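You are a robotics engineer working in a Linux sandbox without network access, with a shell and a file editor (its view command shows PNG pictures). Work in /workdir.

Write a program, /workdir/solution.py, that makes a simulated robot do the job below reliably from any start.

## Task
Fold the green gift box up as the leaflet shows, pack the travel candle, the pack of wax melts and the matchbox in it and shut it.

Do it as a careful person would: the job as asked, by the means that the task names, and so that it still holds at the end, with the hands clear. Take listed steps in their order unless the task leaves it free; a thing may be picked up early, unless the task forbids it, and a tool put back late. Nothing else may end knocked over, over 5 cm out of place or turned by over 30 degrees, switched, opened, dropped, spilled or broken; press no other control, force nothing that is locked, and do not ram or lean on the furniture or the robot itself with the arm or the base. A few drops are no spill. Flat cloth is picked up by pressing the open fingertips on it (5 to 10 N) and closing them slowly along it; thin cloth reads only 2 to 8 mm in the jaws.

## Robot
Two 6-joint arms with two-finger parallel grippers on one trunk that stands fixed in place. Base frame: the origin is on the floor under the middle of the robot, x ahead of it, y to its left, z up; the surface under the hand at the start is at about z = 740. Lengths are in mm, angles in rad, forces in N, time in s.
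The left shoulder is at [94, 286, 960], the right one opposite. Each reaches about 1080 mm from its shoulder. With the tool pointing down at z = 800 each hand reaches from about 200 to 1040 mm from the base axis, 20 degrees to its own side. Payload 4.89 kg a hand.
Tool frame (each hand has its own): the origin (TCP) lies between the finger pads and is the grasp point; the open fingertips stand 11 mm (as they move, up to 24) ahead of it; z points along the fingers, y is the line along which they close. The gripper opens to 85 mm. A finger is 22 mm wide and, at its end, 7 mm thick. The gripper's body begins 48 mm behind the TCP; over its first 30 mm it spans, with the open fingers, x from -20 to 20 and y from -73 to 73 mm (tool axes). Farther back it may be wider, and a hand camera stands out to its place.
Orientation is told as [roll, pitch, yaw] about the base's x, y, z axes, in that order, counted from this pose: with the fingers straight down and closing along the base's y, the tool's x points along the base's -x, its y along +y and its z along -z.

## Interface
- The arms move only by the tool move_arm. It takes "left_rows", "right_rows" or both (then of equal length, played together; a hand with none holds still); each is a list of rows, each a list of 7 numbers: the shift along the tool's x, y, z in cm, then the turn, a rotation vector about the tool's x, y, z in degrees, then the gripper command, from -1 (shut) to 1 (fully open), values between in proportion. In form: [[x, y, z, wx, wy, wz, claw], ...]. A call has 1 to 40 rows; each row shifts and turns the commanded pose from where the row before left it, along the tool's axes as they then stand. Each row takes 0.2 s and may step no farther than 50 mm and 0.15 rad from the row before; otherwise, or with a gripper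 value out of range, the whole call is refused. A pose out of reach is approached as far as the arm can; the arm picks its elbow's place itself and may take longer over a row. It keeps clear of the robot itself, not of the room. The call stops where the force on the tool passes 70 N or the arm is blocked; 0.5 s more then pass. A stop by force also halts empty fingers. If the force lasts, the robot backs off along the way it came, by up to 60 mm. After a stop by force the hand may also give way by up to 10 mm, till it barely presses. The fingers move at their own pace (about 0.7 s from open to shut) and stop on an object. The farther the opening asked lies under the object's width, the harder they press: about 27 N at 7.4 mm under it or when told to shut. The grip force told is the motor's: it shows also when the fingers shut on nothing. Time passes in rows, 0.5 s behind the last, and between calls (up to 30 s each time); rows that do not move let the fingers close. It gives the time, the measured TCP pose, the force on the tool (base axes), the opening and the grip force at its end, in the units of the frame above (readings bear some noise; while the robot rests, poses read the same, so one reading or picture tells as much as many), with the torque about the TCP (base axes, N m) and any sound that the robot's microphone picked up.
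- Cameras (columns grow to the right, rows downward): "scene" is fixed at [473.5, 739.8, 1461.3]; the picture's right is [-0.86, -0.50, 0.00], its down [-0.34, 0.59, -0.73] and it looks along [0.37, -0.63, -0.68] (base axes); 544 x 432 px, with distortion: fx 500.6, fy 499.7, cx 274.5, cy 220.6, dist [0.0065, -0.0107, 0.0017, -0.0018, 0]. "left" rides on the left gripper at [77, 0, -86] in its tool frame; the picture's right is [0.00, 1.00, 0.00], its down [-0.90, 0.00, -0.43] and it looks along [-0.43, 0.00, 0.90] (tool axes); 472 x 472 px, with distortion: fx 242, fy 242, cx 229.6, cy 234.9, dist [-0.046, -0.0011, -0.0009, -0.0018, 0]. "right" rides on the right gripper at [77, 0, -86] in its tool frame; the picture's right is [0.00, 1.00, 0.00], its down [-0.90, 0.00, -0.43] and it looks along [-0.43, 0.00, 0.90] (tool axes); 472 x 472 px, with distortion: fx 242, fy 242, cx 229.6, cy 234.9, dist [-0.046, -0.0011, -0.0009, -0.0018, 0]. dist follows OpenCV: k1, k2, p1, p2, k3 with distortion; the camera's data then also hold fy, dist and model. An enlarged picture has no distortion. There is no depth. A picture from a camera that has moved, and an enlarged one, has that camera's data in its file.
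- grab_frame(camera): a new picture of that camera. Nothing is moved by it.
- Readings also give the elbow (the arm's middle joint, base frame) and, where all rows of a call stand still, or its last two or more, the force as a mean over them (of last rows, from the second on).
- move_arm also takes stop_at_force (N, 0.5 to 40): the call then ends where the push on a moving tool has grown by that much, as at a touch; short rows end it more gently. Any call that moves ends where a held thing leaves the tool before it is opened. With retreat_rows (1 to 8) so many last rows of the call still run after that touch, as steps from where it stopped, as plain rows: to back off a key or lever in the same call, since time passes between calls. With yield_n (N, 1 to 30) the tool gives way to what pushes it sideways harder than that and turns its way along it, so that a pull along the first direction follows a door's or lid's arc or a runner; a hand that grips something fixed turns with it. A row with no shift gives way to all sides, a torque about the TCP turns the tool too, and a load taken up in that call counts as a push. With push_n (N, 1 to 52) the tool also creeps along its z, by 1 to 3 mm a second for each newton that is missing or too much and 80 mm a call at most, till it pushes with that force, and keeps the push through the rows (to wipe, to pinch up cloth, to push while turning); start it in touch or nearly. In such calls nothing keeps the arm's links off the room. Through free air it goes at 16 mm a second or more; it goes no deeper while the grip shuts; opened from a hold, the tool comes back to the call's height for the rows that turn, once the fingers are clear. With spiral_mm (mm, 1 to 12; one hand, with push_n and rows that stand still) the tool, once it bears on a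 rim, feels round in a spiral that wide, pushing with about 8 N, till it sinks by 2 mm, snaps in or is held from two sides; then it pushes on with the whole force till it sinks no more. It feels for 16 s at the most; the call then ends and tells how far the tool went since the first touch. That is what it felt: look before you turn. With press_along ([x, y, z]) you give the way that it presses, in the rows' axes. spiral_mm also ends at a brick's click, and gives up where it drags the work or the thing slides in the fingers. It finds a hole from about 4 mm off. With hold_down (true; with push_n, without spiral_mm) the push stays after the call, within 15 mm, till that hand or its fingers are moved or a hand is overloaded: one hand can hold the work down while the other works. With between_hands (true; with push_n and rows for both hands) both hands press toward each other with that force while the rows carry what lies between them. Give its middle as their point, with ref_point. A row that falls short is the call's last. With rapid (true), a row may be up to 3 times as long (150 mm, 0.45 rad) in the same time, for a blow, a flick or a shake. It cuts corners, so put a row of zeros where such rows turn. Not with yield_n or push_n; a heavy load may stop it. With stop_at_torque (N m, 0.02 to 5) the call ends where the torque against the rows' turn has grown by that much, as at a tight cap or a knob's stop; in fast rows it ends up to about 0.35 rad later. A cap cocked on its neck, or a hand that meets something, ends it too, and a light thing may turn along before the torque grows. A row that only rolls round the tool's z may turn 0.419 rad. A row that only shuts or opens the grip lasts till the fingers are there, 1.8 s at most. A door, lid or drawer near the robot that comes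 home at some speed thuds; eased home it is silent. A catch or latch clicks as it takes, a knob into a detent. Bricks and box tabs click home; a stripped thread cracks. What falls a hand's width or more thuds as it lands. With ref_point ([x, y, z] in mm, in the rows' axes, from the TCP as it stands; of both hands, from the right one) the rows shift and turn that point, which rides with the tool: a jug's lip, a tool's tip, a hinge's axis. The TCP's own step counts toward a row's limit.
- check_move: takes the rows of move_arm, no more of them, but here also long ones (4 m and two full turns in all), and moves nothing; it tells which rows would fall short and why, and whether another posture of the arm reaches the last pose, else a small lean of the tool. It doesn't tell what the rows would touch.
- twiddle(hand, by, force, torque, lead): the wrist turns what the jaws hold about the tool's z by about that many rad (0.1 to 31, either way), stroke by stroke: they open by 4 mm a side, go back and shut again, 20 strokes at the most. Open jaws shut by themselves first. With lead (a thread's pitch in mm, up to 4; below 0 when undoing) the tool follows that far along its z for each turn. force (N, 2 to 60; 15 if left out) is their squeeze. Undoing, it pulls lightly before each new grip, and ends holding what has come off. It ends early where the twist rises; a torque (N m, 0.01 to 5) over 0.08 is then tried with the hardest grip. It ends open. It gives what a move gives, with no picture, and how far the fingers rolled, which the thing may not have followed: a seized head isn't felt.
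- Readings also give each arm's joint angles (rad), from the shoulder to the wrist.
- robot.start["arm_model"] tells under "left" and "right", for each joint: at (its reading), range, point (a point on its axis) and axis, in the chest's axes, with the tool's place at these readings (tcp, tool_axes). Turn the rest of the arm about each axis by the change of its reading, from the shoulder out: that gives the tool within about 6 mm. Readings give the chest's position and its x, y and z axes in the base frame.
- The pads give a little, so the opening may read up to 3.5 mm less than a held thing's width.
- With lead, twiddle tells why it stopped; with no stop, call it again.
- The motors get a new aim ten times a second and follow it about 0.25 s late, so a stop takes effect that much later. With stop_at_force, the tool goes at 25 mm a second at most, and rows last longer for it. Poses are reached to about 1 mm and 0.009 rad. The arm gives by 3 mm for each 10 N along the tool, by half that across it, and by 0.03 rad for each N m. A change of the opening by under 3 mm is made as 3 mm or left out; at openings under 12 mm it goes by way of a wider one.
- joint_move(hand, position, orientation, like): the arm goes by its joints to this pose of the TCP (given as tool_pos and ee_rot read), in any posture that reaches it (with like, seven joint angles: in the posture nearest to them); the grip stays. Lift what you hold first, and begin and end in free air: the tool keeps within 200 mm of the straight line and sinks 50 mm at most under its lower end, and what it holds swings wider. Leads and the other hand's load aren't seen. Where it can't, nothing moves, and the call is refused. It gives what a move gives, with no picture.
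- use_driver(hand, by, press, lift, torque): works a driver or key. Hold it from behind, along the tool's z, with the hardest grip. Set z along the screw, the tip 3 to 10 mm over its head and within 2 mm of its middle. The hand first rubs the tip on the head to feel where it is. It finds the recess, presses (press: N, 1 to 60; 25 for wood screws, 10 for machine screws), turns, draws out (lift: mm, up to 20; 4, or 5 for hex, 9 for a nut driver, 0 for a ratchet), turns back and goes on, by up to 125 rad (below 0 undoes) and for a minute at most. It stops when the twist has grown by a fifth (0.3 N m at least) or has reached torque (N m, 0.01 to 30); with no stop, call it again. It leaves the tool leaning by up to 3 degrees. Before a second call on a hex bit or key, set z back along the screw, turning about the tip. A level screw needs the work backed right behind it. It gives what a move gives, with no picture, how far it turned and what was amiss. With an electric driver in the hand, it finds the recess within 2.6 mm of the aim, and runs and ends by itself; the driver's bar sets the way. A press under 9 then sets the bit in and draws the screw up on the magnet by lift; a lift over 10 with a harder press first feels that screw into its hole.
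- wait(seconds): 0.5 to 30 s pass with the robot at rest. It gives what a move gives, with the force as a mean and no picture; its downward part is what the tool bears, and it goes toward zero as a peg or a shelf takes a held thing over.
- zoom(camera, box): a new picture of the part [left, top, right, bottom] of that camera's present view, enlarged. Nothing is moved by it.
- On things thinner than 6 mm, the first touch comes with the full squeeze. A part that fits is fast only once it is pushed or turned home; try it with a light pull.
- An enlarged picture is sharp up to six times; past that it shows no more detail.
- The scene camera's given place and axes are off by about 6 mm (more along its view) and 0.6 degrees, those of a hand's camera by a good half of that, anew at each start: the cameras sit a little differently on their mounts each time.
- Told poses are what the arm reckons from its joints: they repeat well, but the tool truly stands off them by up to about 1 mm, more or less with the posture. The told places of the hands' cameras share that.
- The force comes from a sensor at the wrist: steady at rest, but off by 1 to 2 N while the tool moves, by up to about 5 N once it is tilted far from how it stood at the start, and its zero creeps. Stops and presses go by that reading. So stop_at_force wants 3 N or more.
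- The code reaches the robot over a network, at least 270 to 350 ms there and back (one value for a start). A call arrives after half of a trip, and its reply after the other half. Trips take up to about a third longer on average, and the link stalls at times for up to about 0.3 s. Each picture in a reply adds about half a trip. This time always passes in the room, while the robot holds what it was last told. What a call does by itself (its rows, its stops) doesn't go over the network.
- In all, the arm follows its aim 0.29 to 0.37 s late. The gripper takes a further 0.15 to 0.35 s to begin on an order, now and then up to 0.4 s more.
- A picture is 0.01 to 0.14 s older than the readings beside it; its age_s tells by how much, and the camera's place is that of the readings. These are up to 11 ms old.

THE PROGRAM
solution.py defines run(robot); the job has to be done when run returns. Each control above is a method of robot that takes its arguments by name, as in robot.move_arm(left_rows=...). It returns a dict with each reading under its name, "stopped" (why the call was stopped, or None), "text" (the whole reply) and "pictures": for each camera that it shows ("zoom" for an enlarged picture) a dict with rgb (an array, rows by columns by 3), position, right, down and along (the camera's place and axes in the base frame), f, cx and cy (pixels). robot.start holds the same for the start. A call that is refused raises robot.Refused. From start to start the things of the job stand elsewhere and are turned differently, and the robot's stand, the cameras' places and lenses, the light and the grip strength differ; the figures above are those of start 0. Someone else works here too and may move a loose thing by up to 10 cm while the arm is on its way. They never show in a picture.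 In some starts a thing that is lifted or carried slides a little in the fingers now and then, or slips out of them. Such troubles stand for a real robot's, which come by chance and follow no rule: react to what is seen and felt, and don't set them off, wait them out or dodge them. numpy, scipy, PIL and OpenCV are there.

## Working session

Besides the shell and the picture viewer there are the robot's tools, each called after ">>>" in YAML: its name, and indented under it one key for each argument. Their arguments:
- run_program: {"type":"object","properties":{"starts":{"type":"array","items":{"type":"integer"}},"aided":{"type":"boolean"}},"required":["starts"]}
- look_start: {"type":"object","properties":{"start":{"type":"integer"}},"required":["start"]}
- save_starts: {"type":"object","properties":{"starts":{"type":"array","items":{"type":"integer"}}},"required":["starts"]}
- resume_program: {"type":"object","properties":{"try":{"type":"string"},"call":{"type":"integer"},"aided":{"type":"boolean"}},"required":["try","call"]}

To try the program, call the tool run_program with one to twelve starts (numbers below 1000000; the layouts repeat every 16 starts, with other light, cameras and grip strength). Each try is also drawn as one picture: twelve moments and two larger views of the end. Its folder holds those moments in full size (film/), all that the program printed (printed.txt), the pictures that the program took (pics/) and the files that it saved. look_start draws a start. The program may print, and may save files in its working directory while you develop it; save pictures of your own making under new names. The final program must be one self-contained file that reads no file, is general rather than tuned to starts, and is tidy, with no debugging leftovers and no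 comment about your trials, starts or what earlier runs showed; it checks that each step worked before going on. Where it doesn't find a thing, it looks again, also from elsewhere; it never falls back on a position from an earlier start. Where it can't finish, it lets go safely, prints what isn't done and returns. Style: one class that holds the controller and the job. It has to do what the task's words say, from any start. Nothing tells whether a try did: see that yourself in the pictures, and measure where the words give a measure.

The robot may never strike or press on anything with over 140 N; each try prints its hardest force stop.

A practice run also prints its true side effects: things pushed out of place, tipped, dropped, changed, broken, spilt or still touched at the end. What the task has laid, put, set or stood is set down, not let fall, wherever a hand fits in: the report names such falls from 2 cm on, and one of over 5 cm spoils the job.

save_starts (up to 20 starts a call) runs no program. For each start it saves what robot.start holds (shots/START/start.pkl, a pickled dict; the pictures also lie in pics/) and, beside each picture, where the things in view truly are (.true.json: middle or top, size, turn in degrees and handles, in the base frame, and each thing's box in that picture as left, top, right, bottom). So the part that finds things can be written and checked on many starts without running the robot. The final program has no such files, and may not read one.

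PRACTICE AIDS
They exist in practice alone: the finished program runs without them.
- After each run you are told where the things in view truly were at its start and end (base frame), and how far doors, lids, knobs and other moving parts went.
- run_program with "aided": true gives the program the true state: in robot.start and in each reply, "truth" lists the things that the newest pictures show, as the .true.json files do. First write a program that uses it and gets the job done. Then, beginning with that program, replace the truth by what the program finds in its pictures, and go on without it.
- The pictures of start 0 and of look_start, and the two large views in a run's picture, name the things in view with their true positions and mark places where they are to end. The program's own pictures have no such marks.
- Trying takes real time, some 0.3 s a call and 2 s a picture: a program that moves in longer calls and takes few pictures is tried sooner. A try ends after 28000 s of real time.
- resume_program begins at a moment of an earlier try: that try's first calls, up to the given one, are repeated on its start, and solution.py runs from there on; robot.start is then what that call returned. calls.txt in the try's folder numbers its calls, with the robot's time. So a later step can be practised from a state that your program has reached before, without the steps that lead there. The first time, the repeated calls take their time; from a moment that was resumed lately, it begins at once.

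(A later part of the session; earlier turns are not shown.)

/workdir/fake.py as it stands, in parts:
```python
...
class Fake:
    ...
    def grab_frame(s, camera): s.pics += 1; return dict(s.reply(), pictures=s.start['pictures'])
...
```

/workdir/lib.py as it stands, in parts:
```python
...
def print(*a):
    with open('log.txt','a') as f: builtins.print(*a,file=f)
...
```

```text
truly, parts that move: green gift box right inner wall turns from 90 (shut) to 0 (open) degrees: 0 at the start, 0 to 93.8 on the way, 90.5 at the end; green gift box left front ear turns from 90 (shut) to 0 (open) degrees: -0 at the start, -3.9 to 154.9 on the way, 89.5 at the end; green gift box right wall top turns from 90 (shut) to 0 (open) degrees: 0 at the start, 0 to 103.4 on the way, 89.8 at the end; green gift box front wall turns from 90 (shut) to 0 (open) degrees: 0 at the start, -16.4 to 141.2 on the way, 89.3 at the end; green gift box right outer wall turns from 90 (shut) to 0 (open) degrees: -0 at the start, -0.1 to 90.4 on the way, 89.6 at the end; green gift box left outer wall turns from 90 (shut) to 0 (open) degrees: -0 at the start, -0.4 to 90.4 on the way, 89.6 at the end; green gift box left wall top turns from 90 (shut) to 0 (open) degrees: 0 at the start, 0 to 102.2 on the way, 88.1 at the end; green gift box right back ear turns from 90 (shut) to 0 (open) degrees: 0 at the start, 0 to 162 on the way, 90 at the end
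The box is folded, packed and shut.

start 503: the program ran to its end; ended at 925 s after 327 calls; force stops 0; side effects: none; picture: runs/064_start503/film.png
truly, at the start (base frame, mm): green gift box middle [780.0, 54.0, 741.0], turned -71.0 degrees; travel candle middle [743.0, 371.0, 753.0], turned 78.0 degrees; green gift box inside top [784.0, 56.0, 742.0], turned -71.0 degrees; pack of wax melts middle [989.0, -210.0, 749.0], turned -33.0 degrees; matchbox middle [722.0, -204.0, 748.0], turned -7.0 degrees; green gift box right front ear middle [738.0, -78.0, 741.0], turned to -0.0 degrees (shut 90.0, open 0.0); green gift box left inner wall middle [721.0, 230.0, 741.0], turned to 0.0 degrees (shut 90.0, open 0.0); green gift box left wall top middle [731.0, 200.0, 741.0], turned to 0.0 degrees (shut 90.0, open 0.0); green gift box front wall middle [701.0, 28.0, 741.0], turned to 0.0 degrees (shut 90.0, open 0.0); green gift box left outer wall middle [741.0, 169.0, 741.0], turned to -0.0 degrees (shut 90.0, open 0.0); green gift box left front ear middle [667.0, 135.0, 741.0], turned to -0.0 degrees (shut 90.0, open 0.0); green gift box left back ear middle [822.0, 186.0, 741.0], turned to 0.0 degrees (shut 90.0, open 0.0); green gift box right outer wall middle [818.0, -60.0, 741.0], turned to -0.0 degrees (shut 90.0, open 0.0); green gift box right wall top middle [828.0, -91.0, 741.0], turned to 0.0 degrees (shut 90.0, open 0.0); green gift box right inner wall middle [839.0, -121.0, 741.0], turned to 0.0 degrees (shut 90.0, open 0.0); green gift box left lid wing middle [905.0, 207.0, 741.0], turned to 0.0 degrees (shut 90.0, open 0.0)
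truly, at the end (base frame, mm): green gift box middle [694.0, 67.0, 741.0], turned -90.0 degrees; travel candle middle [711.0, 20.0, 755.0], turned -47.0 degrees; green gift box inside top [698.0, 66.0, 742.0], turned -90.0 degrees; pack of wax melts middle [698.0, 118.0, 751.0], turned -1.0 degrees; green gift box right wall top middle [693.0, -22.0, 801.0], turned to 88.7 degrees (shut 90.0, open 0.0); green gift box right back ear middle [723.0, -22.0, 769.0], turned to 89.8 degrees (shut 90.0, open 0.0); green gift box right outer wall middle [693.0, -25.0, 771.0], turned to 89.6 degrees (shut 90.0, open 0.0); green gift box right lid wing middle [693.0, -15.0, 777.0], turned to 91.7 degrees (shut 90.0, open 0.0); green gift box right inner wall middle [693.0, -20.0, 772.0], turned to 91.6 degrees (shut 90.0, open 0.0); green gift box right front ear middle [663.0, -22.0, 770.0], turned to 89.8 degrees (shut 90.0, open 0.0); green gift box lid middle [694.0, 67.0, 799.0], turned to 91.0 degrees (shut 90.0, open 0.0); green gift box back wall middle [747.0, 66.0, 771.0], turned to 91.1 degrees (shut 90.0, open 0.0); green gift box left wall top middle [694.0, 155.0, 801.0], turned to 88.8 degrees (shut 90.0, open 0.0); green gift box tuck flap middle [642.0, 67.0, 770.0], turned to 88.6 degrees (shut 90.0, open 0.0); green gift box front wall middle [640.0, 67.0, 771.0], turned to 89.3 degrees (shut 90.0, open 0.0); green gift box left front ear middle [664.0, 155.0, 770.0], turned to 89.5 degrees (shut 90.0, open 0.0)
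truly, parts that move: green gift box right front ear turns from 90 (shut) to 0 (open) degrees: -0 at the start, -3.8 to 156.7 on the way, 89.8 at the end; green gift box left inner wall turns from 90 (shut) to 0 (open) degrees: 0 at the start, 0 to 105.3 on the way, 91.3 at the end; green gift box left wall top turns from 90 (shut) to 0 (open) degrees: 0 at the start, 0 to 98.8 on the way, 88.8 at the end; green gift box front wall turns from 90 (shut) to 0 (open) degrees: 0 at the start, -16.2 to 141 on the way, 89.3 at the end; green gift box left outer wall turns from 90 (shut) to 0 (open) degrees: -0 at the start, -0.9 to 90.6 on the way, 89.6 at the end; green gift box left front ear turns from 90 (shut) to 0 (open) degrees: -0 at the start, -1.3 to 155.7 on the way, 89.5 at the end; green gift box left back ear turns from 90 (shut) to 0 (open) degrees: 0 at the start, 0 to 161.7 on the way, 89.5 at the end; green gift box right outer wall turns from 90 (shut) to 0 (open) degrees: -0 at the start, -0.4 to 90.5 on the way, 89.6 at the end
The box is folded, packed and shut.

start 504: the program ran to its end; ended at 535 s after 189 calls; force stops 1, the hardest at 70 N; side effects: none; picture: runs/064_start504/film.png
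truly, at the start (base frame, mm): green gift box middle [754.0, 198.0, 741.0], turned -150.0 degrees; travel candle middle [1022.0, 209.0, 753.0], turned -24.0 degrees; green gift box inside top [756.0, 195.0, 742.0], turned -150.0 degrees; pack of wax melts middle [800.0, -167.0, 749.0], turned -13.0 degrees; matchbox middle [623.0, -9.0, 748.0], turned 17.0 degrees; green gift box front wall middle [712.0, 270.0, 741.0], turned to 0.0 degrees (shut 90.0, open 0.0); green gift box right front ear middle [616.0, 213.0, 741.0], turned to -0.0 degrees (shut 90.0, open 0.0); green gift box left front ear middle [809.0, 325.0, 741.0], turned to -0.0 degrees (shut 90.0, open 0.0); green gift box right outer wall middle [649.0, 138.0, 741.0], turned to -0.0 degrees (shut 90.0, open 0.0); green gift box right wall top middle [621.0, 121.0, 741.0], turned to 0.0 degrees (shut 90.0, open 0.0); green gift box left outer wall middle [858.0, 259.0, 741.0], turned to -0.0 degrees (shut 90.0, open 0.0); green gift box right inner wall middle [594.0, 105.0, 741.0], turned to 0.0 degrees (shut 90.0, open 0.0); green gift box left wall top middle [886.0, 275.0, 741.0], turned to 0.0 degrees (shut 90.0, open 0.0); green gift box right lid wing middle [747.0, 1.0, 741.0], turned to 0.0 degrees (shut 90.0, open 0.0); green gift box left inner wall middle [914.0, 291.0, 741.0], turned to 0.0 degrees (shut 90.0, open 0.0); green gift box back wall middle [796.0, 126.0, 741.0], turned to -0.0 degrees (shut 90.0, open 0.0)
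truly, at the end (base frame, mm): green gift box middle [719.0, 165.0, 741.0], turned -79.0 degrees; travel candle middle [987.0, 411.0, 753.0], turned -24.0 degrees; green gift box inside top [723.0, 165.0, 742.0], turned -79.0 degrees; pack of wax melts middle [800.0, -167.0, 749.0], turned -13.0 degrees; matchbox middle [549.0, -137.0, 748.0], turned 17.0 degrees; green gift box left lid wing middle [756.0, 279.0, 854.0], turned to 0.1 degrees (shut 90.0, open 0.0); green gift box tuck flap middle [781.0, 177.0, 932.0], turned to -0.0 degrees (shut 90.0, open 0.0); green gift box left front ear middle [671.0, 244.0, 771.0], turned to 92.3 degrees (shut 90.0, open 0.0); green gift box left back ear middle [732.0, 257.0, 770.0], turned to 90.1 degrees (shut 90.0, open 0.0); green gift box lid middle [777.0, 176.0, 853.0], turned to -0.6 degrees (shut 90.0, open 0.0); green gift box left wall top middle [689.0, 315.0, 741.0], turned to -0.1 degrees (shut 90.0, open 0.0); green gift box left inner wall middle [682.0, 346.0, 741.0], turned to -0.1 degrees (shut 90.0, open 0.0); green gift box left outer wall middle [695.0, 283.0, 741.0], turned to 0.0 degrees (shut 90.0, open 0.0); green gift box front wall middle [665.0, 154.0, 771.0], turned to 86.7 degrees (shut 90.0, open 0.0); green gift box back wall middle [773.0, 175.0, 771.0], turned to 87.5 degrees (shut 90.0, open 0.0); green gift box right front ear middle [705.0, 71.0, 771.0], turned to 89.5 degrees (shut 90.0, open 0.0)
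truly, parts that move: green gift box front wall turns from 90 (shut) to 0 (open) degrees: 0 at the start, -16.3 to 142.1 on the way, 86.7 at the end; green gift box right front ear turns from 90 (shut) to 0 (open) degrees: -0 at the start, -5 to 155.6 on the way, 89.5 at the end; green gift box left front ear turns from 90 (shut) to 0 (open) degrees: -0 at the start, -1.3 to 154.8 on the way, 92.3 at the end; green gift box right outer wall turns from 90 (shut) to 0 (open) degrees: -0 at the start, -0.5 to 90.5 on the way, 89.6 at the end; green gift box right wall top turns from 90 (shut) to 0 (open) degrees: 0 at the start, 0 to 102.8 on the way, 89.5 at the end; green gift box left outer wall turns from 90 (shut) to 0 (open) degrees: -0 at the start, -0.3 to 0.6 on the way, 0 at the end; green gift box right inner wall turns from 90 (shut) to 0 (open) degrees: 0 at the start, 0 to 94.3 on the way, 90.9 at the end; green gift box left wall top turns from 90 (shut) to 0 (open) degrees: 0 at the start, -0.1 to 0 on the way, -0.1 at the end
Stopped, as the right hand was stopped in row 11 (right hand): the force on the tool passed its limit at 70 N (the readings are from after the stop); the commanded pose is now the measured one. Not done: raise the side walls and roll the inner walls in; lock the side walls; pack the things; fold the lid's wings; fold the tuck flap; shut the lid.

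start 505: the program ran to its end; ended at 1039 s after 360 calls; force stops 0; side effects: none; picture: runs/064_start505/film.png
truly, at the start (base frame, mm): green gift box middle [833.0, 138.0, 741.0], turned 55.0 degrees; travel candle middle [919.0, 521.0, 753.0], turned 122.0 degrees; green gift box inside top [830.0, 140.0, 742.0], turned 55.0 degrees; pack of wax melts middle [837.0, -109.0, 749.0], turned 22.0 degrees; matchbox middle [932.0, -132.0, 748.0], turned 69.0 degrees; green gift box left inner wall middle [727.0, -14.0, 741.0], turned to 0.0 degrees (shut 90.0, open 0.0); green gift box left wall top middle [745.0, 12.0, 741.0], turned to 0.0 degrees (shut 90.0, open 0.0); green gift box tuck flap middle [632.0, 278.0, 741.0], turned to -0.0 degrees (shut 90.0, open 0.0); green gift box left outer wall middle [764.0, 39.0, 741.0], turned to -0.0 degrees (shut 90.0, open 0.0); green gift box left back ear middle [702.0, 93.0, 741.0], turned to 0.0 degrees (shut 90.0, open 0.0); green gift box left front ear middle [836.0, -1.0, 741.0], turned to -0.0 degrees (shut 90.0, open 0.0); green gift box lid middle [697.0, 233.0, 741.0], turned to -0.0 degrees (shut 90.0, open 0.0); green gift box left lid wing middle [636.0, 148.0, 741.0], turned to 0.0 degrees (shut 90.0, open 0.0); green gift box right lid wing middle [756.0, 320.0, 741.0], turned to 0.0 degrees (shut 90.0, open 0.0); green gift box back wall middle [764.0, 186.0, 741.0], turned to -0.0 degrees (shut 90.0, open 0.0); green gift box right back ear middle [830.0, 277.0, 741.0], turned to 0.0 degrees (shut 90.0, open 0.0)
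truly, at the end (base frame, mm): green gift box middle [750.0, 149.0, 741.0], turned -89.0 degrees; travel candle middle [766.0, 103.0, 755.0], turned 89.0 degrees; pack of wax melts middle [756.0, 200.0, 751.0], turned -2.0 degrees; matchbox middle [735.0, 153.0, 750.0], turned 1.0 degrees; green gift box right wall top middle [751.0, 60.0, 801.0], turned to 88.8 degrees (shut 90.0, open 0.0); green gift box right front ear middle [720.0, 60.0, 770.0], turned to 89.7 degrees (shut 90.0, open 0.0); green gift box right outer wall middle [751.0, 58.0, 771.0], turned to 89.6 degrees (shut 90.0, open 0.0); green gift box right lid wing middle [750.0, 67.0, 777.0], turned to 92.2 degrees (shut 90.0, open 0.0); green gift box right inner wall middle [751.0, 62.0, 772.0], turned to 91.5 degrees (shut 90.0, open 0.0); green gift box right back ear middle [780.0, 60.0, 769.0], turned to 89.7 degrees (shut 90.0, open 0.0); green gift box lid middle [750.0, 149.0, 799.0], turned to 91.1 degrees (shut 90.0, open 0.0); green gift box front wall middle [696.0, 148.0, 771.0], turned to 89.3 degrees (shut 90.0, open 0.0); green gift box tuck flap middle [698.0, 148.0, 770.0], turned to 88.5 degrees (shut 90.0, open 0.0); green gift box back wall middle [803.0, 149.0, 771.0], turned to 91.1 degrees (shut 90.0, open 0.0); green gift box left wall top middle [748.0, 237.0, 801.0], turned to 88.6 degrees (shut 90.0, open 0.0); green gift box left lid wing middle [748.0, 230.0, 777.0], turned to 93.1 degrees (shut 90.0, open 0.0)
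truly, parts that move: green gift box left inner wall turns from 90 (shut) to 0 (open) degrees: 0 at the start, 0 to 106 on the way, 91.5 at the end; green gift box left wall top turns from 90 (shut) to 0 (open) degrees: 0 at the start, -0.1 to 102.6 on the way, 88.6 at the end; green gift box tuck flap turns from 90 (shut) to 0 (open) degrees: -0 at the start, -0.1 to 120.5 on the way, 88.5 at the end; green gift box left outer wall turns from 90 (shut) to 0 (open) degrees: -0 at the start, -0.4 to 90.4 on the way, 89.6 at the end; green gift box left back ear turns from 90 (shut) to 0 (open) degrees: 0 at the start, -0.1 to 161.2 on the way, 89.5 at the end; green gift box left front ear turns from 90 (shut) to 0 (open) degrees: -0 at the start, -4.6 to 155.7 on the way, 89.5 at the end; green gift box lid turns from 90 (shut) to 0 (open) degrees: -0 at the start, -21 to 91.1 on the way, 91.1 at the end; green gift box left lid wing turns from 90 (shut) to 0 (open) degrees: 0 at the start, 0 to 157.1 on the way, 93.1 at the end
The pack of wax melts has slipped from the right hand.
The box is folded, packed and shut.

start 506: the program ran to its end; ended at 927 s after 325 calls; force stops 0; side effects: none; picture: runs/064_start506/film.png
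truly, at the start (base frame, mm): green gift box middle [728.0, 94.0, 741.0], turned -67.0 degrees; travel candle middle [904.0, 563.0, 753.0], turned 62.0 degrees; green gift box inside top [732.0, 96.0, 742.0], turned -67.0 degrees; pack of wax melts middle [756.0, -161.0, 749.0], turned 41.0 degrees; matchbox middle [641.0, -277.0, 748.0], turned 120.0 degrees; green gift box left inner wall middle [656.0, 265.0, 741.0], turned to 0.0 degrees (shut 90.0, open 0.0); green gift box left wall top middle [669.0, 236.0, 741.0], turned to 0.0 degrees (shut 90.0, open 0.0); green gift box left front ear middle [609.0, 166.0, 741.0], turned to -0.0 degrees (shut 90.0, open 0.0); green gift box left outer wall middle [681.0, 206.0, 741.0], turned to -0.0 degrees (shut 90.0, open 0.0); green gift box left back ear middle [760.0, 229.0, 741.0], turned to 0.0 degrees (shut 90.0, open 0.0); green gift box right front ear middle [697.0, -41.0, 741.0], turned to -0.0 degrees (shut 90.0, open 0.0); green gift box front wall middle [652.0, 62.0, 741.0], turned to 0.0 degrees (shut 90.0, open 0.0); green gift box left lid wing middle [841.0, 256.0, 741.0], turned to 0.0 degrees (shut 90.0, open 0.0); green gift box back wall middle [805.0, 127.0, 741.0], turned to -0.0 degrees (shut 90.0, open 0.0); green gift box right inner wall middle [800.0, -76.0, 741.0], turned to 0.0 degrees (shut 90.0, open 0.0); green gift box right wall top middle [788.0, -47.0, 741.0], turned to 0.0 degrees (shut 90.0, open 0.0)
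truly, at the end (base frame, mm): green gift box middle [698.0, 90.0, 741.0], turned -85.0 degrees; travel candle middle [718.0, 45.0, 755.0], turned 64.0 degrees; green gift box inside top [702.0, 90.0, 742.0], turned -85.0 degrees; pack of wax melts middle [701.0, 141.0, 751.0], turned 4.0 degrees; green gift box right wall top middle [705.0, 1.0, 801.0], turned to 88.8 degrees (shut 90.0, open 0.0); green gift box right outer wall middle [706.0, -1.0, 771.0], turned to 89.6 degrees (shut 90.0, open 0.0); green gift box right back ear middle [735.0, 4.0, 769.0], turned to 89.8 degrees (shut 90.0, open 0.0); green gift box right lid wing middle [705.0, 8.0, 777.0], turned to 91.8 degrees (shut 90.0, open 0.0); green gift box right inner wall middle [705.0, 4.0, 772.0], turned to 91.5 degrees (shut 90.0, open 0.0); green gift box right front ear middle [675.0, -1.0, 770.0], turned to 89.8 degrees (shut 90.0, open 0.0); green gift box lid middle [698.0, 90.0, 799.0], turned to 91.0 degrees (shut 90.0, open 0.0); green gift box back wall middle [751.0, 94.0, 771.0], turned to 91.1 degrees (shut 90.0, open 0.0); green gift box left wall top middle [691.0, 178.0, 801.0], turned to 88.8 degrees (shut 90.0, open 0.0); green gift box tuck flap middle [647.0, 86.0, 770.0], turned to 88.6 degrees (shut 90.0, open 0.0); green gift box front wall middle [645.0, 86.0, 771.0], turned to 89.3 degrees (shut 90.0, open 0.0); green gift box left outer wall middle [691.0, 181.0, 771.0], turned to 89.6 degrees (shut 90.0, open 0.0)
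truly, parts that move: green gift box left inner wall turns from 90 (shut) to 0 (open) degrees: 0 at the start, 0 to 106.4 on the way, 91.3 at the end; green gift box left wall top turns from 90 (shut) to 0 (open) degrees: 0 at the start, 0 to 101.2 on the way, 88.8 at the end; green gift box left front ear turns from 90 (shut) to 0 (open) degrees: -0 at the start, -1.3 to 154.7 on the way, 89.5 at the end; green gift box left outer wall turns from 90 (shut) to 0 (open) degrees: -0 at the start, -0.6 to 90.5 on the way, 89.6 at the end; green gift box left back ear turns from 90 (shut) to 0 (open) degrees: 0 at the start, 0 to 160.4 on the way, 89.5 at the end; green gift box right front ear turns from 90 (shut) to 0 (open) degrees: -0 at the start, -4.2 to 155.4 on the way, 89.8 at the end; green gift box front wall turns from 90 (shut) to 0 (open) degrees: 0 at the start, -15.8 to 141.4 on the way, 89.3 at the end; green gift box left lid wing turns from 90 (shut) to 0 (open) degrees: 0 at the start, 0 to 154.2 on the way, 90.5 at the end
The pack of wax melts has slipped from the right hand.
The box is folded, packed and shut.

start 507: the program ran to its end; ended at 948 s after 324 calls; force stops 0; side effects: none; picture: runs/064_start507/film.png
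truly, at the start (base frame, mm): green gift box middle [748.0, 208.0, 741.0], turned -73.0 degrees; travel candle middle [841.0, 484.0, 753.0], turned 104.0 degrees; green gift box inside top [751.0, 209.0, 742.0], turned -73.0 degrees; pack of wax melts middle [722.0, -182.0, 749.0], turned -71.0 degrees; matchbox middle [910.0, -59.0, 748.0], turned -24.0 degrees; green gift box left inner wall middle [692.0, 384.0, 741.0], turned to 0.0 degrees (shut 90.0, open 0.0); green gift box left wall top middle [702.0, 354.0, 741.0], turned to 0.0 degrees (shut 90.0, open 0.0); green gift box left front ear middle [636.0, 290.0, 741.0], turned to -0.0 degrees (shut 90.0, open 0.0); green gift box left outer wall middle [711.0, 323.0, 741.0], turned to -0.0 degrees (shut 90.0, open 0.0); green gift box left back ear middle [792.0, 339.0, 741.0], turned to 0.0 degrees (shut 90.0, open 0.0); green gift box front wall middle [668.0, 183.0, 741.0], turned to 0.0 degrees (shut 90.0, open 0.0); green gift box right front ear middle [703.0, 76.0, 741.0], turned to -0.0 degrees (shut 90.0, open 0.0); green gift box left lid wing middle [875.0, 358.0, 741.0], turned to 0.0 degrees (shut 90.0, open 0.0); green gift box back wall middle [827.0, 233.0, 741.0], turned to -0.0 degrees (shut 90.0, open 0.0); green gift box right inner wall middle [803.0, 31.0, 741.0], turned to 0.0 degrees (shut 90.0, open 0.0); green gift box right wall top middle [794.0, 62.0, 741.0], turned to 0.0 degrees (shut 90.0, open 0.0)
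truly, at the end (base frame, mm): green gift box middle [698.0, 194.0, 741.0], turned -90.0 degrees; travel candle middle [713.0, 147.0, 755.0], turned 70.0 degrees; green gift box inside top [702.0, 194.0, 742.0], turned -90.0 degrees; matchbox middle [682.0, 197.0, 750.0], turned 0.0 degrees; green gift box right wall top middle [698.0, 105.0, 801.0], turned to 88.8 degrees (shut 90.0, open 0.0); green gift box right back ear middle [727.0, 105.0, 769.0], turned to 89.8 degrees (shut 90.0, open 0.0); green gift box right outer wall middle [698.0, 103.0, 771.0], turned to 89.6 degrees (shut 90.0, open 0.0); green gift box right lid wing middle [697.0, 112.0, 777.0], turned to 91.6 degrees (shut 90.0, open 0.0); green gift box right inner wall middle [698.0, 107.0, 772.0], turned to 91.5 degrees (shut 90.0, open 0.0); green gift box right front ear middle [667.0, 105.0, 770.0], turned to 89.7 degrees (shut 90.0, open 0.0); green gift box lid middle [698.0, 194.0, 799.0], turned to 90.9 degrees (shut 90.0, open 0.0); green gift box left wall top middle [698.0, 282.0, 801.0], turned to 89.1 degrees (shut 90.0, open 0.0); green gift box back wall middle [751.0, 194.0, 771.0], turned to 91.1 degrees (shut 90.0, open 0.0); green gift box left back ear middle [727.0, 282.0, 769.0], turned to 89.5 degrees (shut 90.0, open 0.0); green gift box left outer wall middle [698.0, 285.0, 771.0], turned to 89.6 degrees (shut 90.0, open 0.0); green gift box left inner wall middle [698.0, 280.0, 772.0], turned to 90.9 degrees (shut 90.0, open 0.0)
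truly, parts that move: green gift box left inner wall turns from 90 (shut) to 0 (open) degrees: 0 at the start, 0 to 100.9 on the way, 90.9 at the end; green gift box left wall top turns from 90 (shut) to 0 (open) degrees: 0 at the start, 0 to 102.7 on the way, 89.1 at the end; green gift box left front ear turns from 90 (shut) to 0 (open) degrees: -0 at the start, -4.5 to 155.1 on the way, 89.5 at the end; green gift box left outer wall turns from 90 (shut) to 0 (open) degrees: -0 at the start, -0.5 to 90.4 on the way, 89.6 at the end; green gift box left back ear turns from 90 (shut) to 0 (open) degrees: 0 at the start, 0 to 160.9 on the way, 89.5 at the end; green gift box front wall turns from 90 (shut) to 0 (open) degrees: 0 at the start, -15.7 to 141.6 on the way, 89.3 at the end; green gift box right front ear turns from 90 (shut) to 0 (open) degrees: -0 at the start, -1.3 to 155.3 on the way, 89.7 at the end; green gift box left lid wing turns from 90 (shut) to 0 (open) degrees: 0 at the start, 0 to 156.4 on the way, 92.4 at the end
The box is folded, packed and shut.

start 508: the program ran to its end; ended at 888 s after 300 calls; force stops 0; side effects: none; picture: runs/064_start508/film.png
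truly, at the start (base frame, mm): green gift box middle [721.0, 20.0, 741.0], turned -88.0 degrees; travel candle middle [937.0, 387.0, 753.0], turned 25.0 degrees; green gift box inside top [725.0, 21.0, 742.0], turned -88.0 degrees; pack of wax melts middle [914.0, -263.0, 749.0], turned -16.0 degrees; matchbox middle [844.0, -174.0, 748.0], turned 133.0 degrees; green gift box left inner wall middle [715.0, 205.0, 741.0], turned to 0.0 degrees (shut 90.0, open 0.0); green gift box left wall top middle [716.0, 174.0, 741.0], turned to 0.0 degrees (shut 90.0, open 0.0); green gift box left outer wall middle [717.0, 141.0, 741.0], turned to -0.0 degrees (shut 90.0, open 0.0); green gift box right inner wall middle [727.0, -165.0, 741.0], turned to 0.0 degrees (shut 90.0, open 0.0); green gift box left front ear middle [635.0, 130.0, 741.0], turned to -0.0 degrees (shut 90.0, open 0.0); green gift box right front ear middle [643.0, -94.0, 741.0], turned to -0.0 degrees (shut 90.0, open 0.0); green gift box right wall top middle [726.0, -133.0, 741.0], turned to 0.0 degrees (shut 90.0, open 0.0); green gift box left back ear middle [799.0, 135.0, 741.0], turned to 0.0 degrees (shut 90.0, open 0.0); green gift box right outer wall middle [725.0, -100.0, 741.0], turned to -0.0 degrees (shut 90.0, open 0.0); green gift box front wall middle [638.0, 18.0, 741.0], turned to 0.0 degrees (shut 90.0, open 0.0); green gift box left lid wing middle [884.0, 131.0, 741.0], turned to 0.0 degrees (shut 90.0, open 0.0)
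truly, at the end (base frame, mm): green gift box middle [693.0, 61.0, 741.0], turned -90.0 degrees; travel candle middle [709.0, 14.0, 755.0], turned 24.0 degrees; green gift box inside top [697.0, 61.0, 742.0], turned -90.0 degrees; pack of wax melts middle [700.0, 113.0, 751.0], turned -2.0 degrees; matchbox middle [678.0, 65.0, 750.0], turned 180.0 degrees; green gift box right wall top middle [693.0, -28.0, 801.0], turned to 88.7 degrees (shut 90.0, open 0.0); green gift box right back ear middle [722.0, -28.0, 769.0], turned to 90.0 degrees (shut 90.0, open 0.0); green gift box right outer wall middle [693.0, -30.0, 771.0], turned to 89.6 degrees (shut 90.0, open 0.0); green gift box right lid wing middle [692.0, -21.0, 777.0], turned to 92.4 degrees (shut 90.0, open 0.0); green gift box right inner wall middle [693.0, -25.0, 772.0], turned to 91.6 degrees (shut 90.0, open 0.0); green gift box right front ear middle [662.0, -27.0, 770.0], turned to 90.0 degrees (shut 90.0, open 0.0); green gift box lid middle [693.0, 61.0, 799.0], turned to 91.1 degrees (shut 90.0, open 0.0); green gift box back wall middle [746.0, 61.0, 771.0], turned to 91.0 degrees (shut 90.0, open 0.0); green gift box left wall top middle [693.0, 150.0, 801.0], turned to 89.8 degrees (shut 90.0, open 0.0); green gift box tuck flap middle [641.0, 61.0, 770.0], turned to 88.5 degrees (shut 90.0, open 0.0); green gift box front wall middle [639.0, 61.0, 771.0], turned to 89.4 degrees (shut 90.0, open 0.0)
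truly, parts that move: green gift box left inner wall turns from 90 (shut) to 0 (open) degrees: 0 at the start, 0 to 96.5 on the way, 90.3 at the end; green gift box left wall top turns from 90 (shut) to 0 (open) degrees: 0 at the start, 0 to 100.7 on the way, 89.8 at the end; green gift box left outer wall turns from 90 (shut) to 0 (open) degrees: -0 at the start, -0.7 to 90.6 on the way, 89.6 at the end; green gift box right inner wall turns from 90 (shut) to 0 (open) degrees: 0 at the start, 0 to 105.8 on the way, 91.6 at the end; green gift box left front ear turns from 90 (shut) to 0 (open) degrees: -0 at the start, -1.3 to 155.8 on the way, 89.5 at the end; green gift box right front ear turns from 90 (shut) to 0 (open) degrees: -0 at the start, -4.7 to 156.6 on the way, 90 at the end; green gift box right wall top turns from 90 (shut) to 0 (open) degrees: 0 at the start, 0 to 102.7 on the way, 88.7 at the end; green gift box left back ear turns from 90 (shut) to 0 (open) degrees: 0 at the start, 0 to 160 on the way, 89.5 at the end
The box is folded, packed and shut.

start 509: the program ran to its end; ended at 872 s after 318 calls; force stops 0; side effects: none; picture: runs/064_start509/film.png
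truly, at the start (base frame, mm): green gift box middle [639.0, -489.0, 741.0], turned -83.0 degrees; travel candle middle [901.0, -233.0, 753.0], turned 76.0 degrees; green gift box inside top [643.0, -489.0, 742.0], turned -83.0 degrees; pack of wax melts middle [407.0, -792.0, 749.0], turned -95.0 degrees; matchbox middle [459.0, -533.0, 748.0], turned 36.0 degrees; green gift box front wall middle [556.0, -499.0, 741.0], turned to 0.0 degrees (shut 90.0, open 0.0); green gift box left front ear middle [544.0, -388.0, 741.0], turned to -0.0 degrees (shut 90.0, open 0.0); green gift box right front ear middle [570.0, -610.0, 741.0], turned to -0.0 degrees (shut 90.0, open 0.0); green gift box left outer wall middle [625.0, -369.0, 741.0], turned to -0.0 degrees (shut 90.0, open 0.0); green gift box left wall top middle [621.0, -337.0, 741.0], turned to 0.0 degrees (shut 90.0, open 0.0); green gift box right outer wall middle [653.0, -610.0, 741.0], turned to -0.0 degrees (shut 90.0, open 0.0); green gift box left inner wall middle [617.0, -306.0, 741.0], turned to 0.0 degrees (shut 90.0, open 0.0); green gift box right wall top middle [657.0, -642.0, 741.0], turned to 0.0 degrees (shut 90.0, open 0.0); green gift box back wall middle [722.0, -480.0, 741.0], turned to -0.0 degrees (shut 90.0, open 0.0); green gift box left back ear middle [707.0, -369.0, 741.0], turned to 0.0 degrees (shut 90.0, open 0.0); green gift box right inner wall middle [660.0, -673.0, 741.0], turned to 0.0 degrees (shut 90.0, open 0.0)
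truly, at the end (base frame, mm): green gift box middle [554.0, -405.0, 741.0], turned -106.0 degrees; travel candle middle [555.0, -453.0, 755.0], turned 24.0 degrees; green gift box inside top [558.0, -406.0, 742.0], turned -106.0 degrees; pack of wax melts middle [577.0, -358.0, 751.0], turned 165.0 degrees; matchbox middle [546.0, -399.0, 750.0], turned 164.0 degrees; green gift box right lid wing middle [578.0, -521.0, 855.0], turned to 0.1 degrees (shut 90.0, open 0.0); green gift box right outer wall middle [529.0, -492.0, 771.0], turned to 89.6 degrees (shut 90.0, open 0.0); green gift box tuck flap middle [610.0, -421.0, 933.0], turned to 0.1 degrees (shut 90.0, open 0.0); green gift box front wall middle [502.0, -390.0, 771.0], turned to 89.4 degrees (shut 90.0, open 0.0); green gift box lid middle [607.0, -420.0, 853.0], turned to -1.2 degrees (shut 90.0, open 0.0); green gift box left lid wing middle [637.0, -319.0, 855.0], turned to 0.3 degrees (shut 90.0, open 0.0); green gift box back wall middle [606.0, -420.0, 771.0], turned to 89.4 degrees (shut 90.0, open 0.0); green gift box left wall top middle [579.0, -319.0, 801.0], turned to 89.1 degrees (shut 90.0, open 0.0); green gift box left front ear middle [549.0, -311.0, 770.0], turned to 89.5 degrees (shut 90.0, open 0.0); green gift box left inner wall middle [578.0, -322.0, 772.0], turned to 90.2 degrees (shut 90.0, open 0.0); green gift box left outer wall middle [579.0, -317.0, 771.0], turned to 89.5 degrees (shut 90.0, open 0.0)
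truly, parts that move: green gift box front wall turns from 90 (shut) to 0 (open) degrees: 0 at the start, -16.9 to 141.9 on the way, 89.4 at the end; green gift box left front ear turns from 90 (shut) to 0 (open) degrees: -0 at the start, -1.3 to 155.5 on the way, 89.5 at the end; green gift box right front ear turns from 90 (shut) to 0 (open) degrees: -0 at the start, -4.7 to 155.1 on the way, 89.5 at the end; green gift box left outer wall turns from 90 (shut) to 0 (open) degrees: -0 at the start, -0 to 90.6 on the way, 89.5 at the end; green gift box left wall top turns from 90 (shut) to 0 (open) degrees: 0 at the start, 0 to 101.5 on the way, 89.1 at the end; green gift box right outer wall turns from 90 (shut) to 0 (open) degrees: -0 at the start, -0.5 to 90.5 on the way, 89.6 at the end; green gift box left inner wall turns from 90 (shut) to 0 (open) degrees: 0 at the start, 0 to 95.8 on the way, 90.2 at the end; green gift box right wall top turns from 90 (shut) to 0 (open) degrees: 0 at the start, 0 to 102.7 on the way, 88.7 at the end
The pack of wax melts has slipped from the right hand.
Stopped, as the left hand cannot reach its work. Not done: fold the lid's wings; fold the tuck flap; shut the lid.

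start 510: the program ran to its end; ended at 978 s after 346 calls; force stops 0; side effects: none; picture: runs/064_start510/film.png
truly, at the start (base frame, mm): green gift box middle [760.0, -353.0, 741.0], turned -86.0 degrees; travel candle middle [986.0, -86.0, 753.0], turned -27.0 degrees; green gift box inside top [764.0, -353.0, 742.0], turned -86.0 degrees; pack of wax melts middle [638.0, -646.0, 749.0], turned -127.0 degrees; matchbox middle [565.0, -361.0, 748.0], turned 120.0 degrees; green gift box right front ear middle [686.0, -470.0, 741.0], turned to -0.0 degrees (shut 90.0, open 0.0); green gift box front wall middle [677.0, -359.0, 741.0], turned to 0.0 degrees (shut 90.0, open 0.0); green gift box left inner wall middle [747.0, -168.0, 741.0], turned to 0.0 degrees (shut 90.0, open 0.0); green gift box left front ear middle [670.0, -247.0, 741.0], turned to -0.0 degrees (shut 90.0, open 0.0); green gift box right outer wall middle [768.0, -474.0, 741.0], turned to -0.0 degrees (shut 90.0, open 0.0); green gift box right wall top middle [770.0, -506.0, 741.0], turned to 0.0 degrees (shut 90.0, open 0.0); green gift box left wall top middle [749.0, -200.0, 741.0], turned to 0.0 degrees (shut 90.0, open 0.0); green gift box right inner wall middle [773.0, -538.0, 741.0], turned to 0.0 degrees (shut 90.0, open 0.0); green gift box left outer wall middle [751.0, -232.0, 741.0], turned to -0.0 degrees (shut 90.0, open 0.0)
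truly, at the end (base frame, mm): green gift box middle [573.0, -387.0, 741.0], turned -101.0 degrees; travel candle middle [579.0, -435.0, 755.0], turned -43.0 degrees; green gift box inside top [577.0, -388.0, 742.0], turned -101.0 degrees; matchbox middle [561.0, -380.0, 750.0], turned 170.0 degrees; green gift box left wall top middle [590.0, -300.0, 801.0], turned to 89.2 degrees (shut 90.0, open 0.0); green gift box left outer wall middle [590.0, -297.0, 771.0], turned to 89.6 degrees (shut 90.0, open 0.0); green gift box left lid wing middle [588.0, -306.0, 777.0], turned to 90.0 degrees (shut 90.0, open 0.0); green gift box left front ear middle [560.0, -294.0, 770.0], turned to 89.7 degrees (shut 90.0, open 0.0); green gift box left inner wall middle [589.0, -302.0, 772.0], turned to 91.1 degrees (shut 90.0, open 0.0); green gift box lid middle [573.0, -387.0, 799.0], turned to 91.0 degrees (shut 90.0, open 0.0); green gift box front wall middle [520.0, -377.0, 771.0], turned to 89.3 degrees (shut 90.0, open 0.0); green gift box tuck flap middle [522.0, -377.0, 770.0], turned to 88.5 degrees (shut 90.0, open 0.0); green gift box right wall top middle [557.0, -474.0, 801.0], turned to 89.5 degrees (shut 90.0, open 0.0); green gift box back wall middle [625.0, -397.0, 771.0], turned to 91.1 degrees (shut 90.0, open 0.0); green gift box right outer wall middle [556.0, -476.0, 771.0], turned to 89.6 degrees (shut 90.0, open 0.0); green gift box right front ear middle [527.0, -468.0, 770.0], turned to 89.5 degrees (shut 90.0, open 0.0)
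truly, parts that move: green gift box right front ear turns from 90 (shut) to 0 (open) degrees: -0 at the start, -4 to 155.4 on the way, 89.5 at the end; green gift box front wall turns from 90 (shut) to 0 (open) degrees: 0 at the start, -15.9 to 141.3 on the way, 89.3 at the end; green gift box left inner wall turns from 90 (shut) to 0 (open) degrees: 0 at the start, 0 to 101.7 on the way, 91.1 at the end; green gift box left front ear turns from 90 (shut) to 0 (open) degrees: -0 at the start, -1.3 to 153.7 on the way, 89.7 at the end; green gift box right outer wall turns from 90 (shut) to 0 (open) degrees: -0 at the start, -0.5 to 90.4 on the way, 89.6 at the end; green gift box right wall top turns from 90 (shut) to 0 (open) degrees: 0 at the start, 0 to 102 on the way, 89.5 at the end; green gift box left wall top turns from 90 (shut) to 0 (open) degrees: 0 at the start, 0 to 101.4 on the way, 89.2 at the end; green gift box right inner wall turns from 90 (shut) to 0 (open) degrees: 0 at the start, 0 to 97.9 on the way, 90.5 at the end
The box is folded, packed and shut.

start 511: the program ran to its end; ended at 976 s after 345 calls; force stops 0; side effects: none; picture: runs/064_start511/film.png
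truly, at the start (base frame, mm): green gift box middle [755.0, 193.0, 741.0], turned -33.0 degrees; travel candle middle [685.0, 551.0, 753.0], turned 175.0 degrees; green gift box inside top [758.0, 196.0, 742.0], turned -33.0 degrees; pack of wax melts middle [877.0, -54.0, 749.0], turned -110.0 degrees; matchbox middle [779.0, -209.0, 748.0], turned -56.0 degrees; green gift box left back ear middle [706.0, 322.0, 741.0], turned to 0.0 degrees (shut 90.0, open 0.0); green gift box left lid wing middle [757.0, 390.0, 741.0], turned to 0.0 degrees (shut 90.0, open 0.0); green gift box left inner wall middle [600.0, 293.0, 741.0], turned to -0.0 degrees (shut 90.0, open 0.0); green gift box left wall top middle [626.0, 276.0, 741.0], turned to -0.0 degrees (shut 90.0, open 0.0); green gift box left outer wall middle [654.0, 258.0, 741.0], turned to -0.0 degrees (shut 90.0, open 0.0); green gift box lid middle [845.0, 332.0, 741.0], turned to -0.0 degrees (shut 90.0, open 0.0); green gift box back wall middle [801.0, 263.0, 741.0], turned to -0.0 degrees (shut 90.0, open 0.0); green gift box left front ear middle [617.0, 184.0, 741.0], turned to -0.0 degrees (shut 90.0, open 0.0); green gift box tuck flap middle [888.0, 399.0, 741.0], turned to -0.0 degrees (shut 90.0, open 0.0); green gift box front wall middle [711.0, 123.0, 741.0], turned to 0.0 degrees (shut 90.0, open 0.0); green gift box right lid wing middle [934.0, 277.0, 741.0], turned to 0.0 degrees (shut 90.0, open 0.0)
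truly, at the end (base frame, mm): green gift box middle [696.0, 183.0, 741.0], turned -92.0 degrees; travel candle middle [709.0, 136.0, 755.0], turned 134.0 degrees; green gift box inside top [700.0, 183.0, 742.0], turned -92.0 degrees; pack of wax melts middle [701.0, 238.0, 751.0], turned 1.0 degrees; green gift box right wall top middle [693.0, 95.0, 801.0], turned to 88.7 degrees (shut 90.0, open 0.0); green gift box right front ear middle [663.0, 96.0, 770.0], turned to 89.5 degrees (shut 90.0, open 0.0); green gift box right outer wall middle [693.0, 92.0, 771.0], turned to 89.6 degrees (shut 90.0, open 0.0); green gift box right lid wing middle [693.0, 101.0, 777.0], turned to 90.7 degrees (shut 90.0, open 0.0); green gift box right inner wall middle [693.0, 97.0, 772.0], turned to 91.6 degrees (shut 90.0, open 0.0); green gift box lid middle [696.0, 183.0, 799.0], turned to 91.0 degrees (shut 90.0, open 0.0); green gift box front wall middle [642.0, 185.0, 771.0], turned to 89.3 degrees (shut 90.0, open 0.0); green gift box tuck flap middle [644.0, 185.0, 770.0], turned to 88.6 degrees (shut 90.0, open 0.0); green gift box back wall middle [749.0, 182.0, 771.0], turned to 91.1 degrees (shut 90.0, open 0.0); green gift box left wall top middle [699.0, 272.0, 801.0], turned to 89.0 degrees (shut 90.0, open 0.0); green gift box left outer wall middle [699.0, 274.0, 771.0], turned to 89.6 degrees (shut 90.0, open 0.0); green gift box left back ear middle [728.0, 271.0, 769.0], turned to 89.5 degrees (shut 90.0, open 0.0)
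truly, parts that move: green gift box left back ear turns from 90 (shut) to 0 (open) degrees: 0 at the start, 0 to 162 on the way, 89.5 at the end; green gift box left lid wing turns from 90 (shut) to 0 (open) degrees: 0 at the start, 0 to 155.2 on the way, 91.5 at the end; green gift box left inner wall turns from 90 (shut) to 0 (open) degrees: -0 at the start, -0 to 101.6 on the way, 91 at the end; green gift box left wall top turns from 90 (shut) to 0 (open) degrees: -0 at the start, -0 to 101.5 on the way, 89 at the end; green gift box left outer wall turns from 90 (shut) to 0 (open) degrees: -0 at the start, -1.3 to 90.6 on the way, 89.6 at the end; green gift box lid turns from 90 (shut) to 0 (open) degrees: -0 at the start, -17 to 91.1 on the way, 91 at the end; green gift box back wall turns from 90 (shut) to 0 (open) degrees: -0 at the start, -1.3 to 138.6 on the way, 91.1 at the end; green gift box left front ear turns from 90 (shut) to 0 (open) degrees: -0 at the start, -1.3 to 155.2 on the way, 89.5 at the end
The box is folded, packed and shut.
```

```bash
cd /workdir; tail -32 runs/064_start504/calls.txt | cut -c1-260; echo; tail -22 runs/064_start509/calls.txt | cut -c1-200; cat parts/e_plan.py
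```

```text
158 464.3 s move_arm
159 466.2 s move_arm
160 467.6 s move_arm
161 470.6 s move_arm
162 470.9 s zoom
163 471.4 s zoom
164 476.7 s move_arm
165 479.7 s move_arm
166 481.7 s move_arm
167 484.2 s move_arm
168 490.9 s move_arm
169 495.2 s move_arm
170 497.0 s move_arm
171 498.6 s move_arm
172 500.1 s move_arm
173 501.7 s move_arm
174 503.3 s move_arm
175 505.7 s move_arm
176 506.9 s move_arm
177 508.8 s move_arm
178 511.0 s move_arm
179 512.4 s move_arm
180 515.0 s move_arm
181 518.3 s move_arm
182 520.5 s move_arm
183 522.6 s move_arm
184 524.0 s move_arm
185 526.2 s move_arm
186 529.2 s move_arm
187 531.4 s move_arm
188 532.9 s move_arm
189 535.3 s move_arm

297 824.7 s move_arm
298 825.1 s zoom
299 827.1 s move_arm
300 829.3 s move_arm
301 831.5 s move_arm
302 833.1 s move_arm
303 840.3 s move_arm
304 841.9 s move_arm
305 845.7 s move_arm
306 848.4 s move_arm
307 849.6 s move_arm
308 851.5 s move_arm
309 853.1 s move_arm
310 855.7 s move_arm
311 856.0 s zoom
312 856.5 s zoom
313 860.3 s move_arm
314 863.5 s move_arm
315 865.8 s move_arm
316 867.8 s move_arm
317 869.3 s move_arm
318 871.3 s move_arm

    # ------------------------------------------------------------------ planning

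    def ease(self, box, scenes):
        """The least margin, in reach or in room, that the scenes leave the arms with the box at this pose."""
        margin, postures = 28.0, []
        for scene in scenes:
            postures.append({hand: solve_arm(hand, box @ poses) for hand, poses in scene.items()})
            for joints in postures[-1].values():
                if np.isnan(joints).any() or np.ptp(joints[:, 5]) > 4:
                    return -np.inf
                margin = min(margin, 1.5 * (UPPER_ARM + FOREARM) * (1 - np.cos(joints[:, 2].min() / 2)))
        for scene in postures:
            arms = [place_arm(hand, joints, 0)[1][:, :FIRST_GRIPPER_BALL] for hand, joints in scene.items()]
            margin = min(margin, *(self.room(arm).min() for arm in arms))
            if len(arms) == 2:
                margin = min(margin, *(room_between(a[:, :FIRST_HAND_BALL], b).min() for a, b in (arms, arms[::-1])))
        return margin

    def best_place(self, variants, last, ys, headings, support):
        """The cost, the box pose (x, y, heading on the table) and the variant of a stage that suit the arms best.
        `variants` gives cost and scenes for each key; the card's points `support` must lie on the table."""
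        variants = {key: (cost, [{hand: poses_of(path) for hand, path in scene.items()} for scene in scenes])
                    for key, (cost, scenes) in variants.items()}
        choices = []
        for place in itertools.product(np.arange(self.ends[0] + 240, self.ends[1] - 240, 30), ys, headings):
            x, y, heading = place
            if carry(flat(*place), [(*point, 0) for point in support])[:, 1].min() > 5:
                cost = abs(x - last[0]) / 80 + abs(y - ys[0]) / 30 + abs(heading) / 25 + (place != last)
                choices += [(cost + variants[key][0], place, key) for key in variants]
        best = np.inf, last, None
        for cost, place, key in sorted(choices):
            if cost >= best[0]:
                break
            margin = self.ease(self.table @ flat(*place), variants[key][1])
            if margin > -8:
                cost += (28 - margin) / 3 + TIGHT * (margin < 3)
                best = min(best, (cost, place, key), key=lambda choice: choice[0])
        return best

    def working_place(self, variants, last, corner=(65, -10)):
        return self.best_place(variants, last, (105, 90, 120, 78, 68), range(-80, 81, 5), both_halves([corner]))

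    def finishing_places(self, last):
        """Where the box is packed and where it is shut: one place for both if there is one."""
        corner = HALF_X, -40
        both = self.working_place({closer: (0, packing_stage(closer) + closing_stage(closer)) for closer in HANDS}, last, corner)
        if both[0] < TIGHT:
            return both, (0, *both[1:])
        packing = [self.working_place({closer: (0, packing_stage(closer))}, last, corner) for closer in HANDS]
        closing = [self.working_place({closer: (0, closing_stage(closer))}, first[1], corner) for closer, first in zip(HANDS, packing)]
        return min((both, (0, *both[1:])), *zip(packing, closing), key=lambda pair: pair[0][0] + pair[1][0])

    def plan(self):
        """Chooses where the blank is gripped at the table's edge, where it is tipped, where each stage of the folding
        is done, and which hand holds it first and which shuts it."""
        options = []
        for holder in HANDS:
            ears = self.working_place({0: (0, ear_stage(holder))}, (within(self.table, self.box)[0, 3],))
            first = self.working_place({swing: (swing / 20, first_wall_stage(holder, swing)) for swing in (0, 30, 65)}, ears[1])
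            second = self.working_place({0: (0, second_wall_stage(OTHER[holder]))}, first[1])
            tip = self.best_place({0: (0, tipping_stage(holder))}, ears[1], (0, -20, 30, -38), np.arange(-75, 76, 7.5),
                                  both_halves([(30, HALF_Y), (62, 255)]))
            edge = self.best_place({0: (0, edge_stage(holder))}, ears[1], (HALF_Y - OVERHANG,), (0,), [(0, 0)])
            stages = edge, tip, ears, first, second, *self.finishing_places(second[1])
            options.append((sum(stage[0] for stage in stages), holder, stages))
        cost, self.holder, stages = min(options)
        if np.isinf(cost):
            raise RuntimeError("the table has no place where both hands can fold the box")
        self.places = {name: self.table @ flat(*stage[1]) for name, stage in zip(STAGES, stages)}
        self.swing, self.closer = stages[3][2], stages[-1][2]
```

View /workdir/runs/064_start504/film.png

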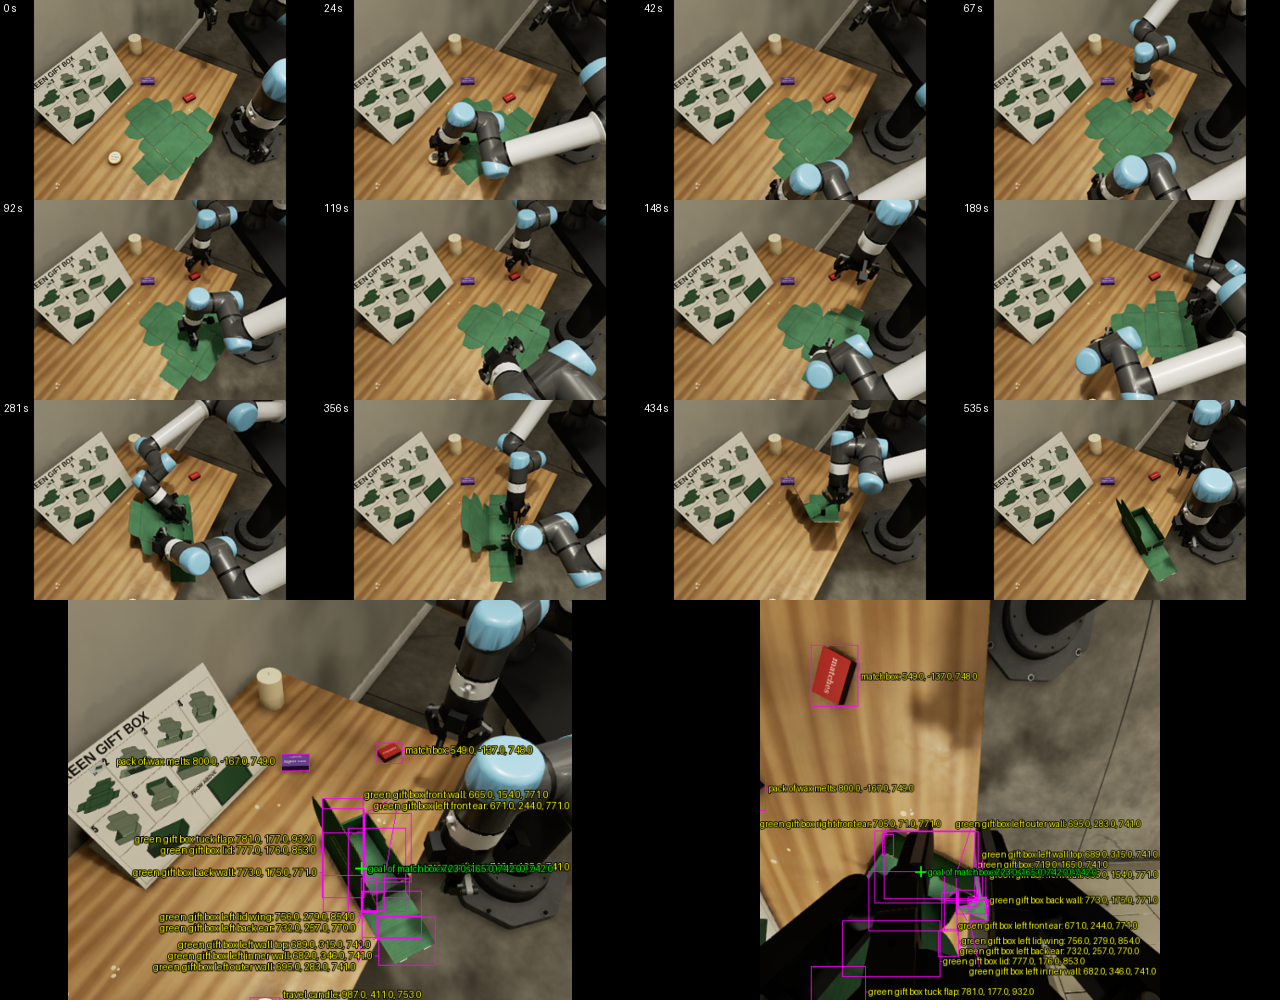

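```bash
cd /workdir && cat > peek_solution.py <<'EOF'
import pickle, numpy as np
def run(robot):
    s = robot.start
    pickle.dump({k: v for k, v in s.items()}, open('peek.pkl', 'wb'))
    for k in ('stopped', 'left_tool_pos', 'left_ee_rot', 'left_ft_force', 'left_opening', 'left_joint angles', 'right_tool_pos', 'right_ee_rot', 'right_ft_force', 'right_opening', 'right_joint angles'):
        print(k, s.get(k))
    print(s['text'][:700])
    for c in ('scene', 'left', 'right'):
        robot.grab_frame(camera=c)
EOF
cp peek_solution.py solution.py
```

```text
(no output)
```

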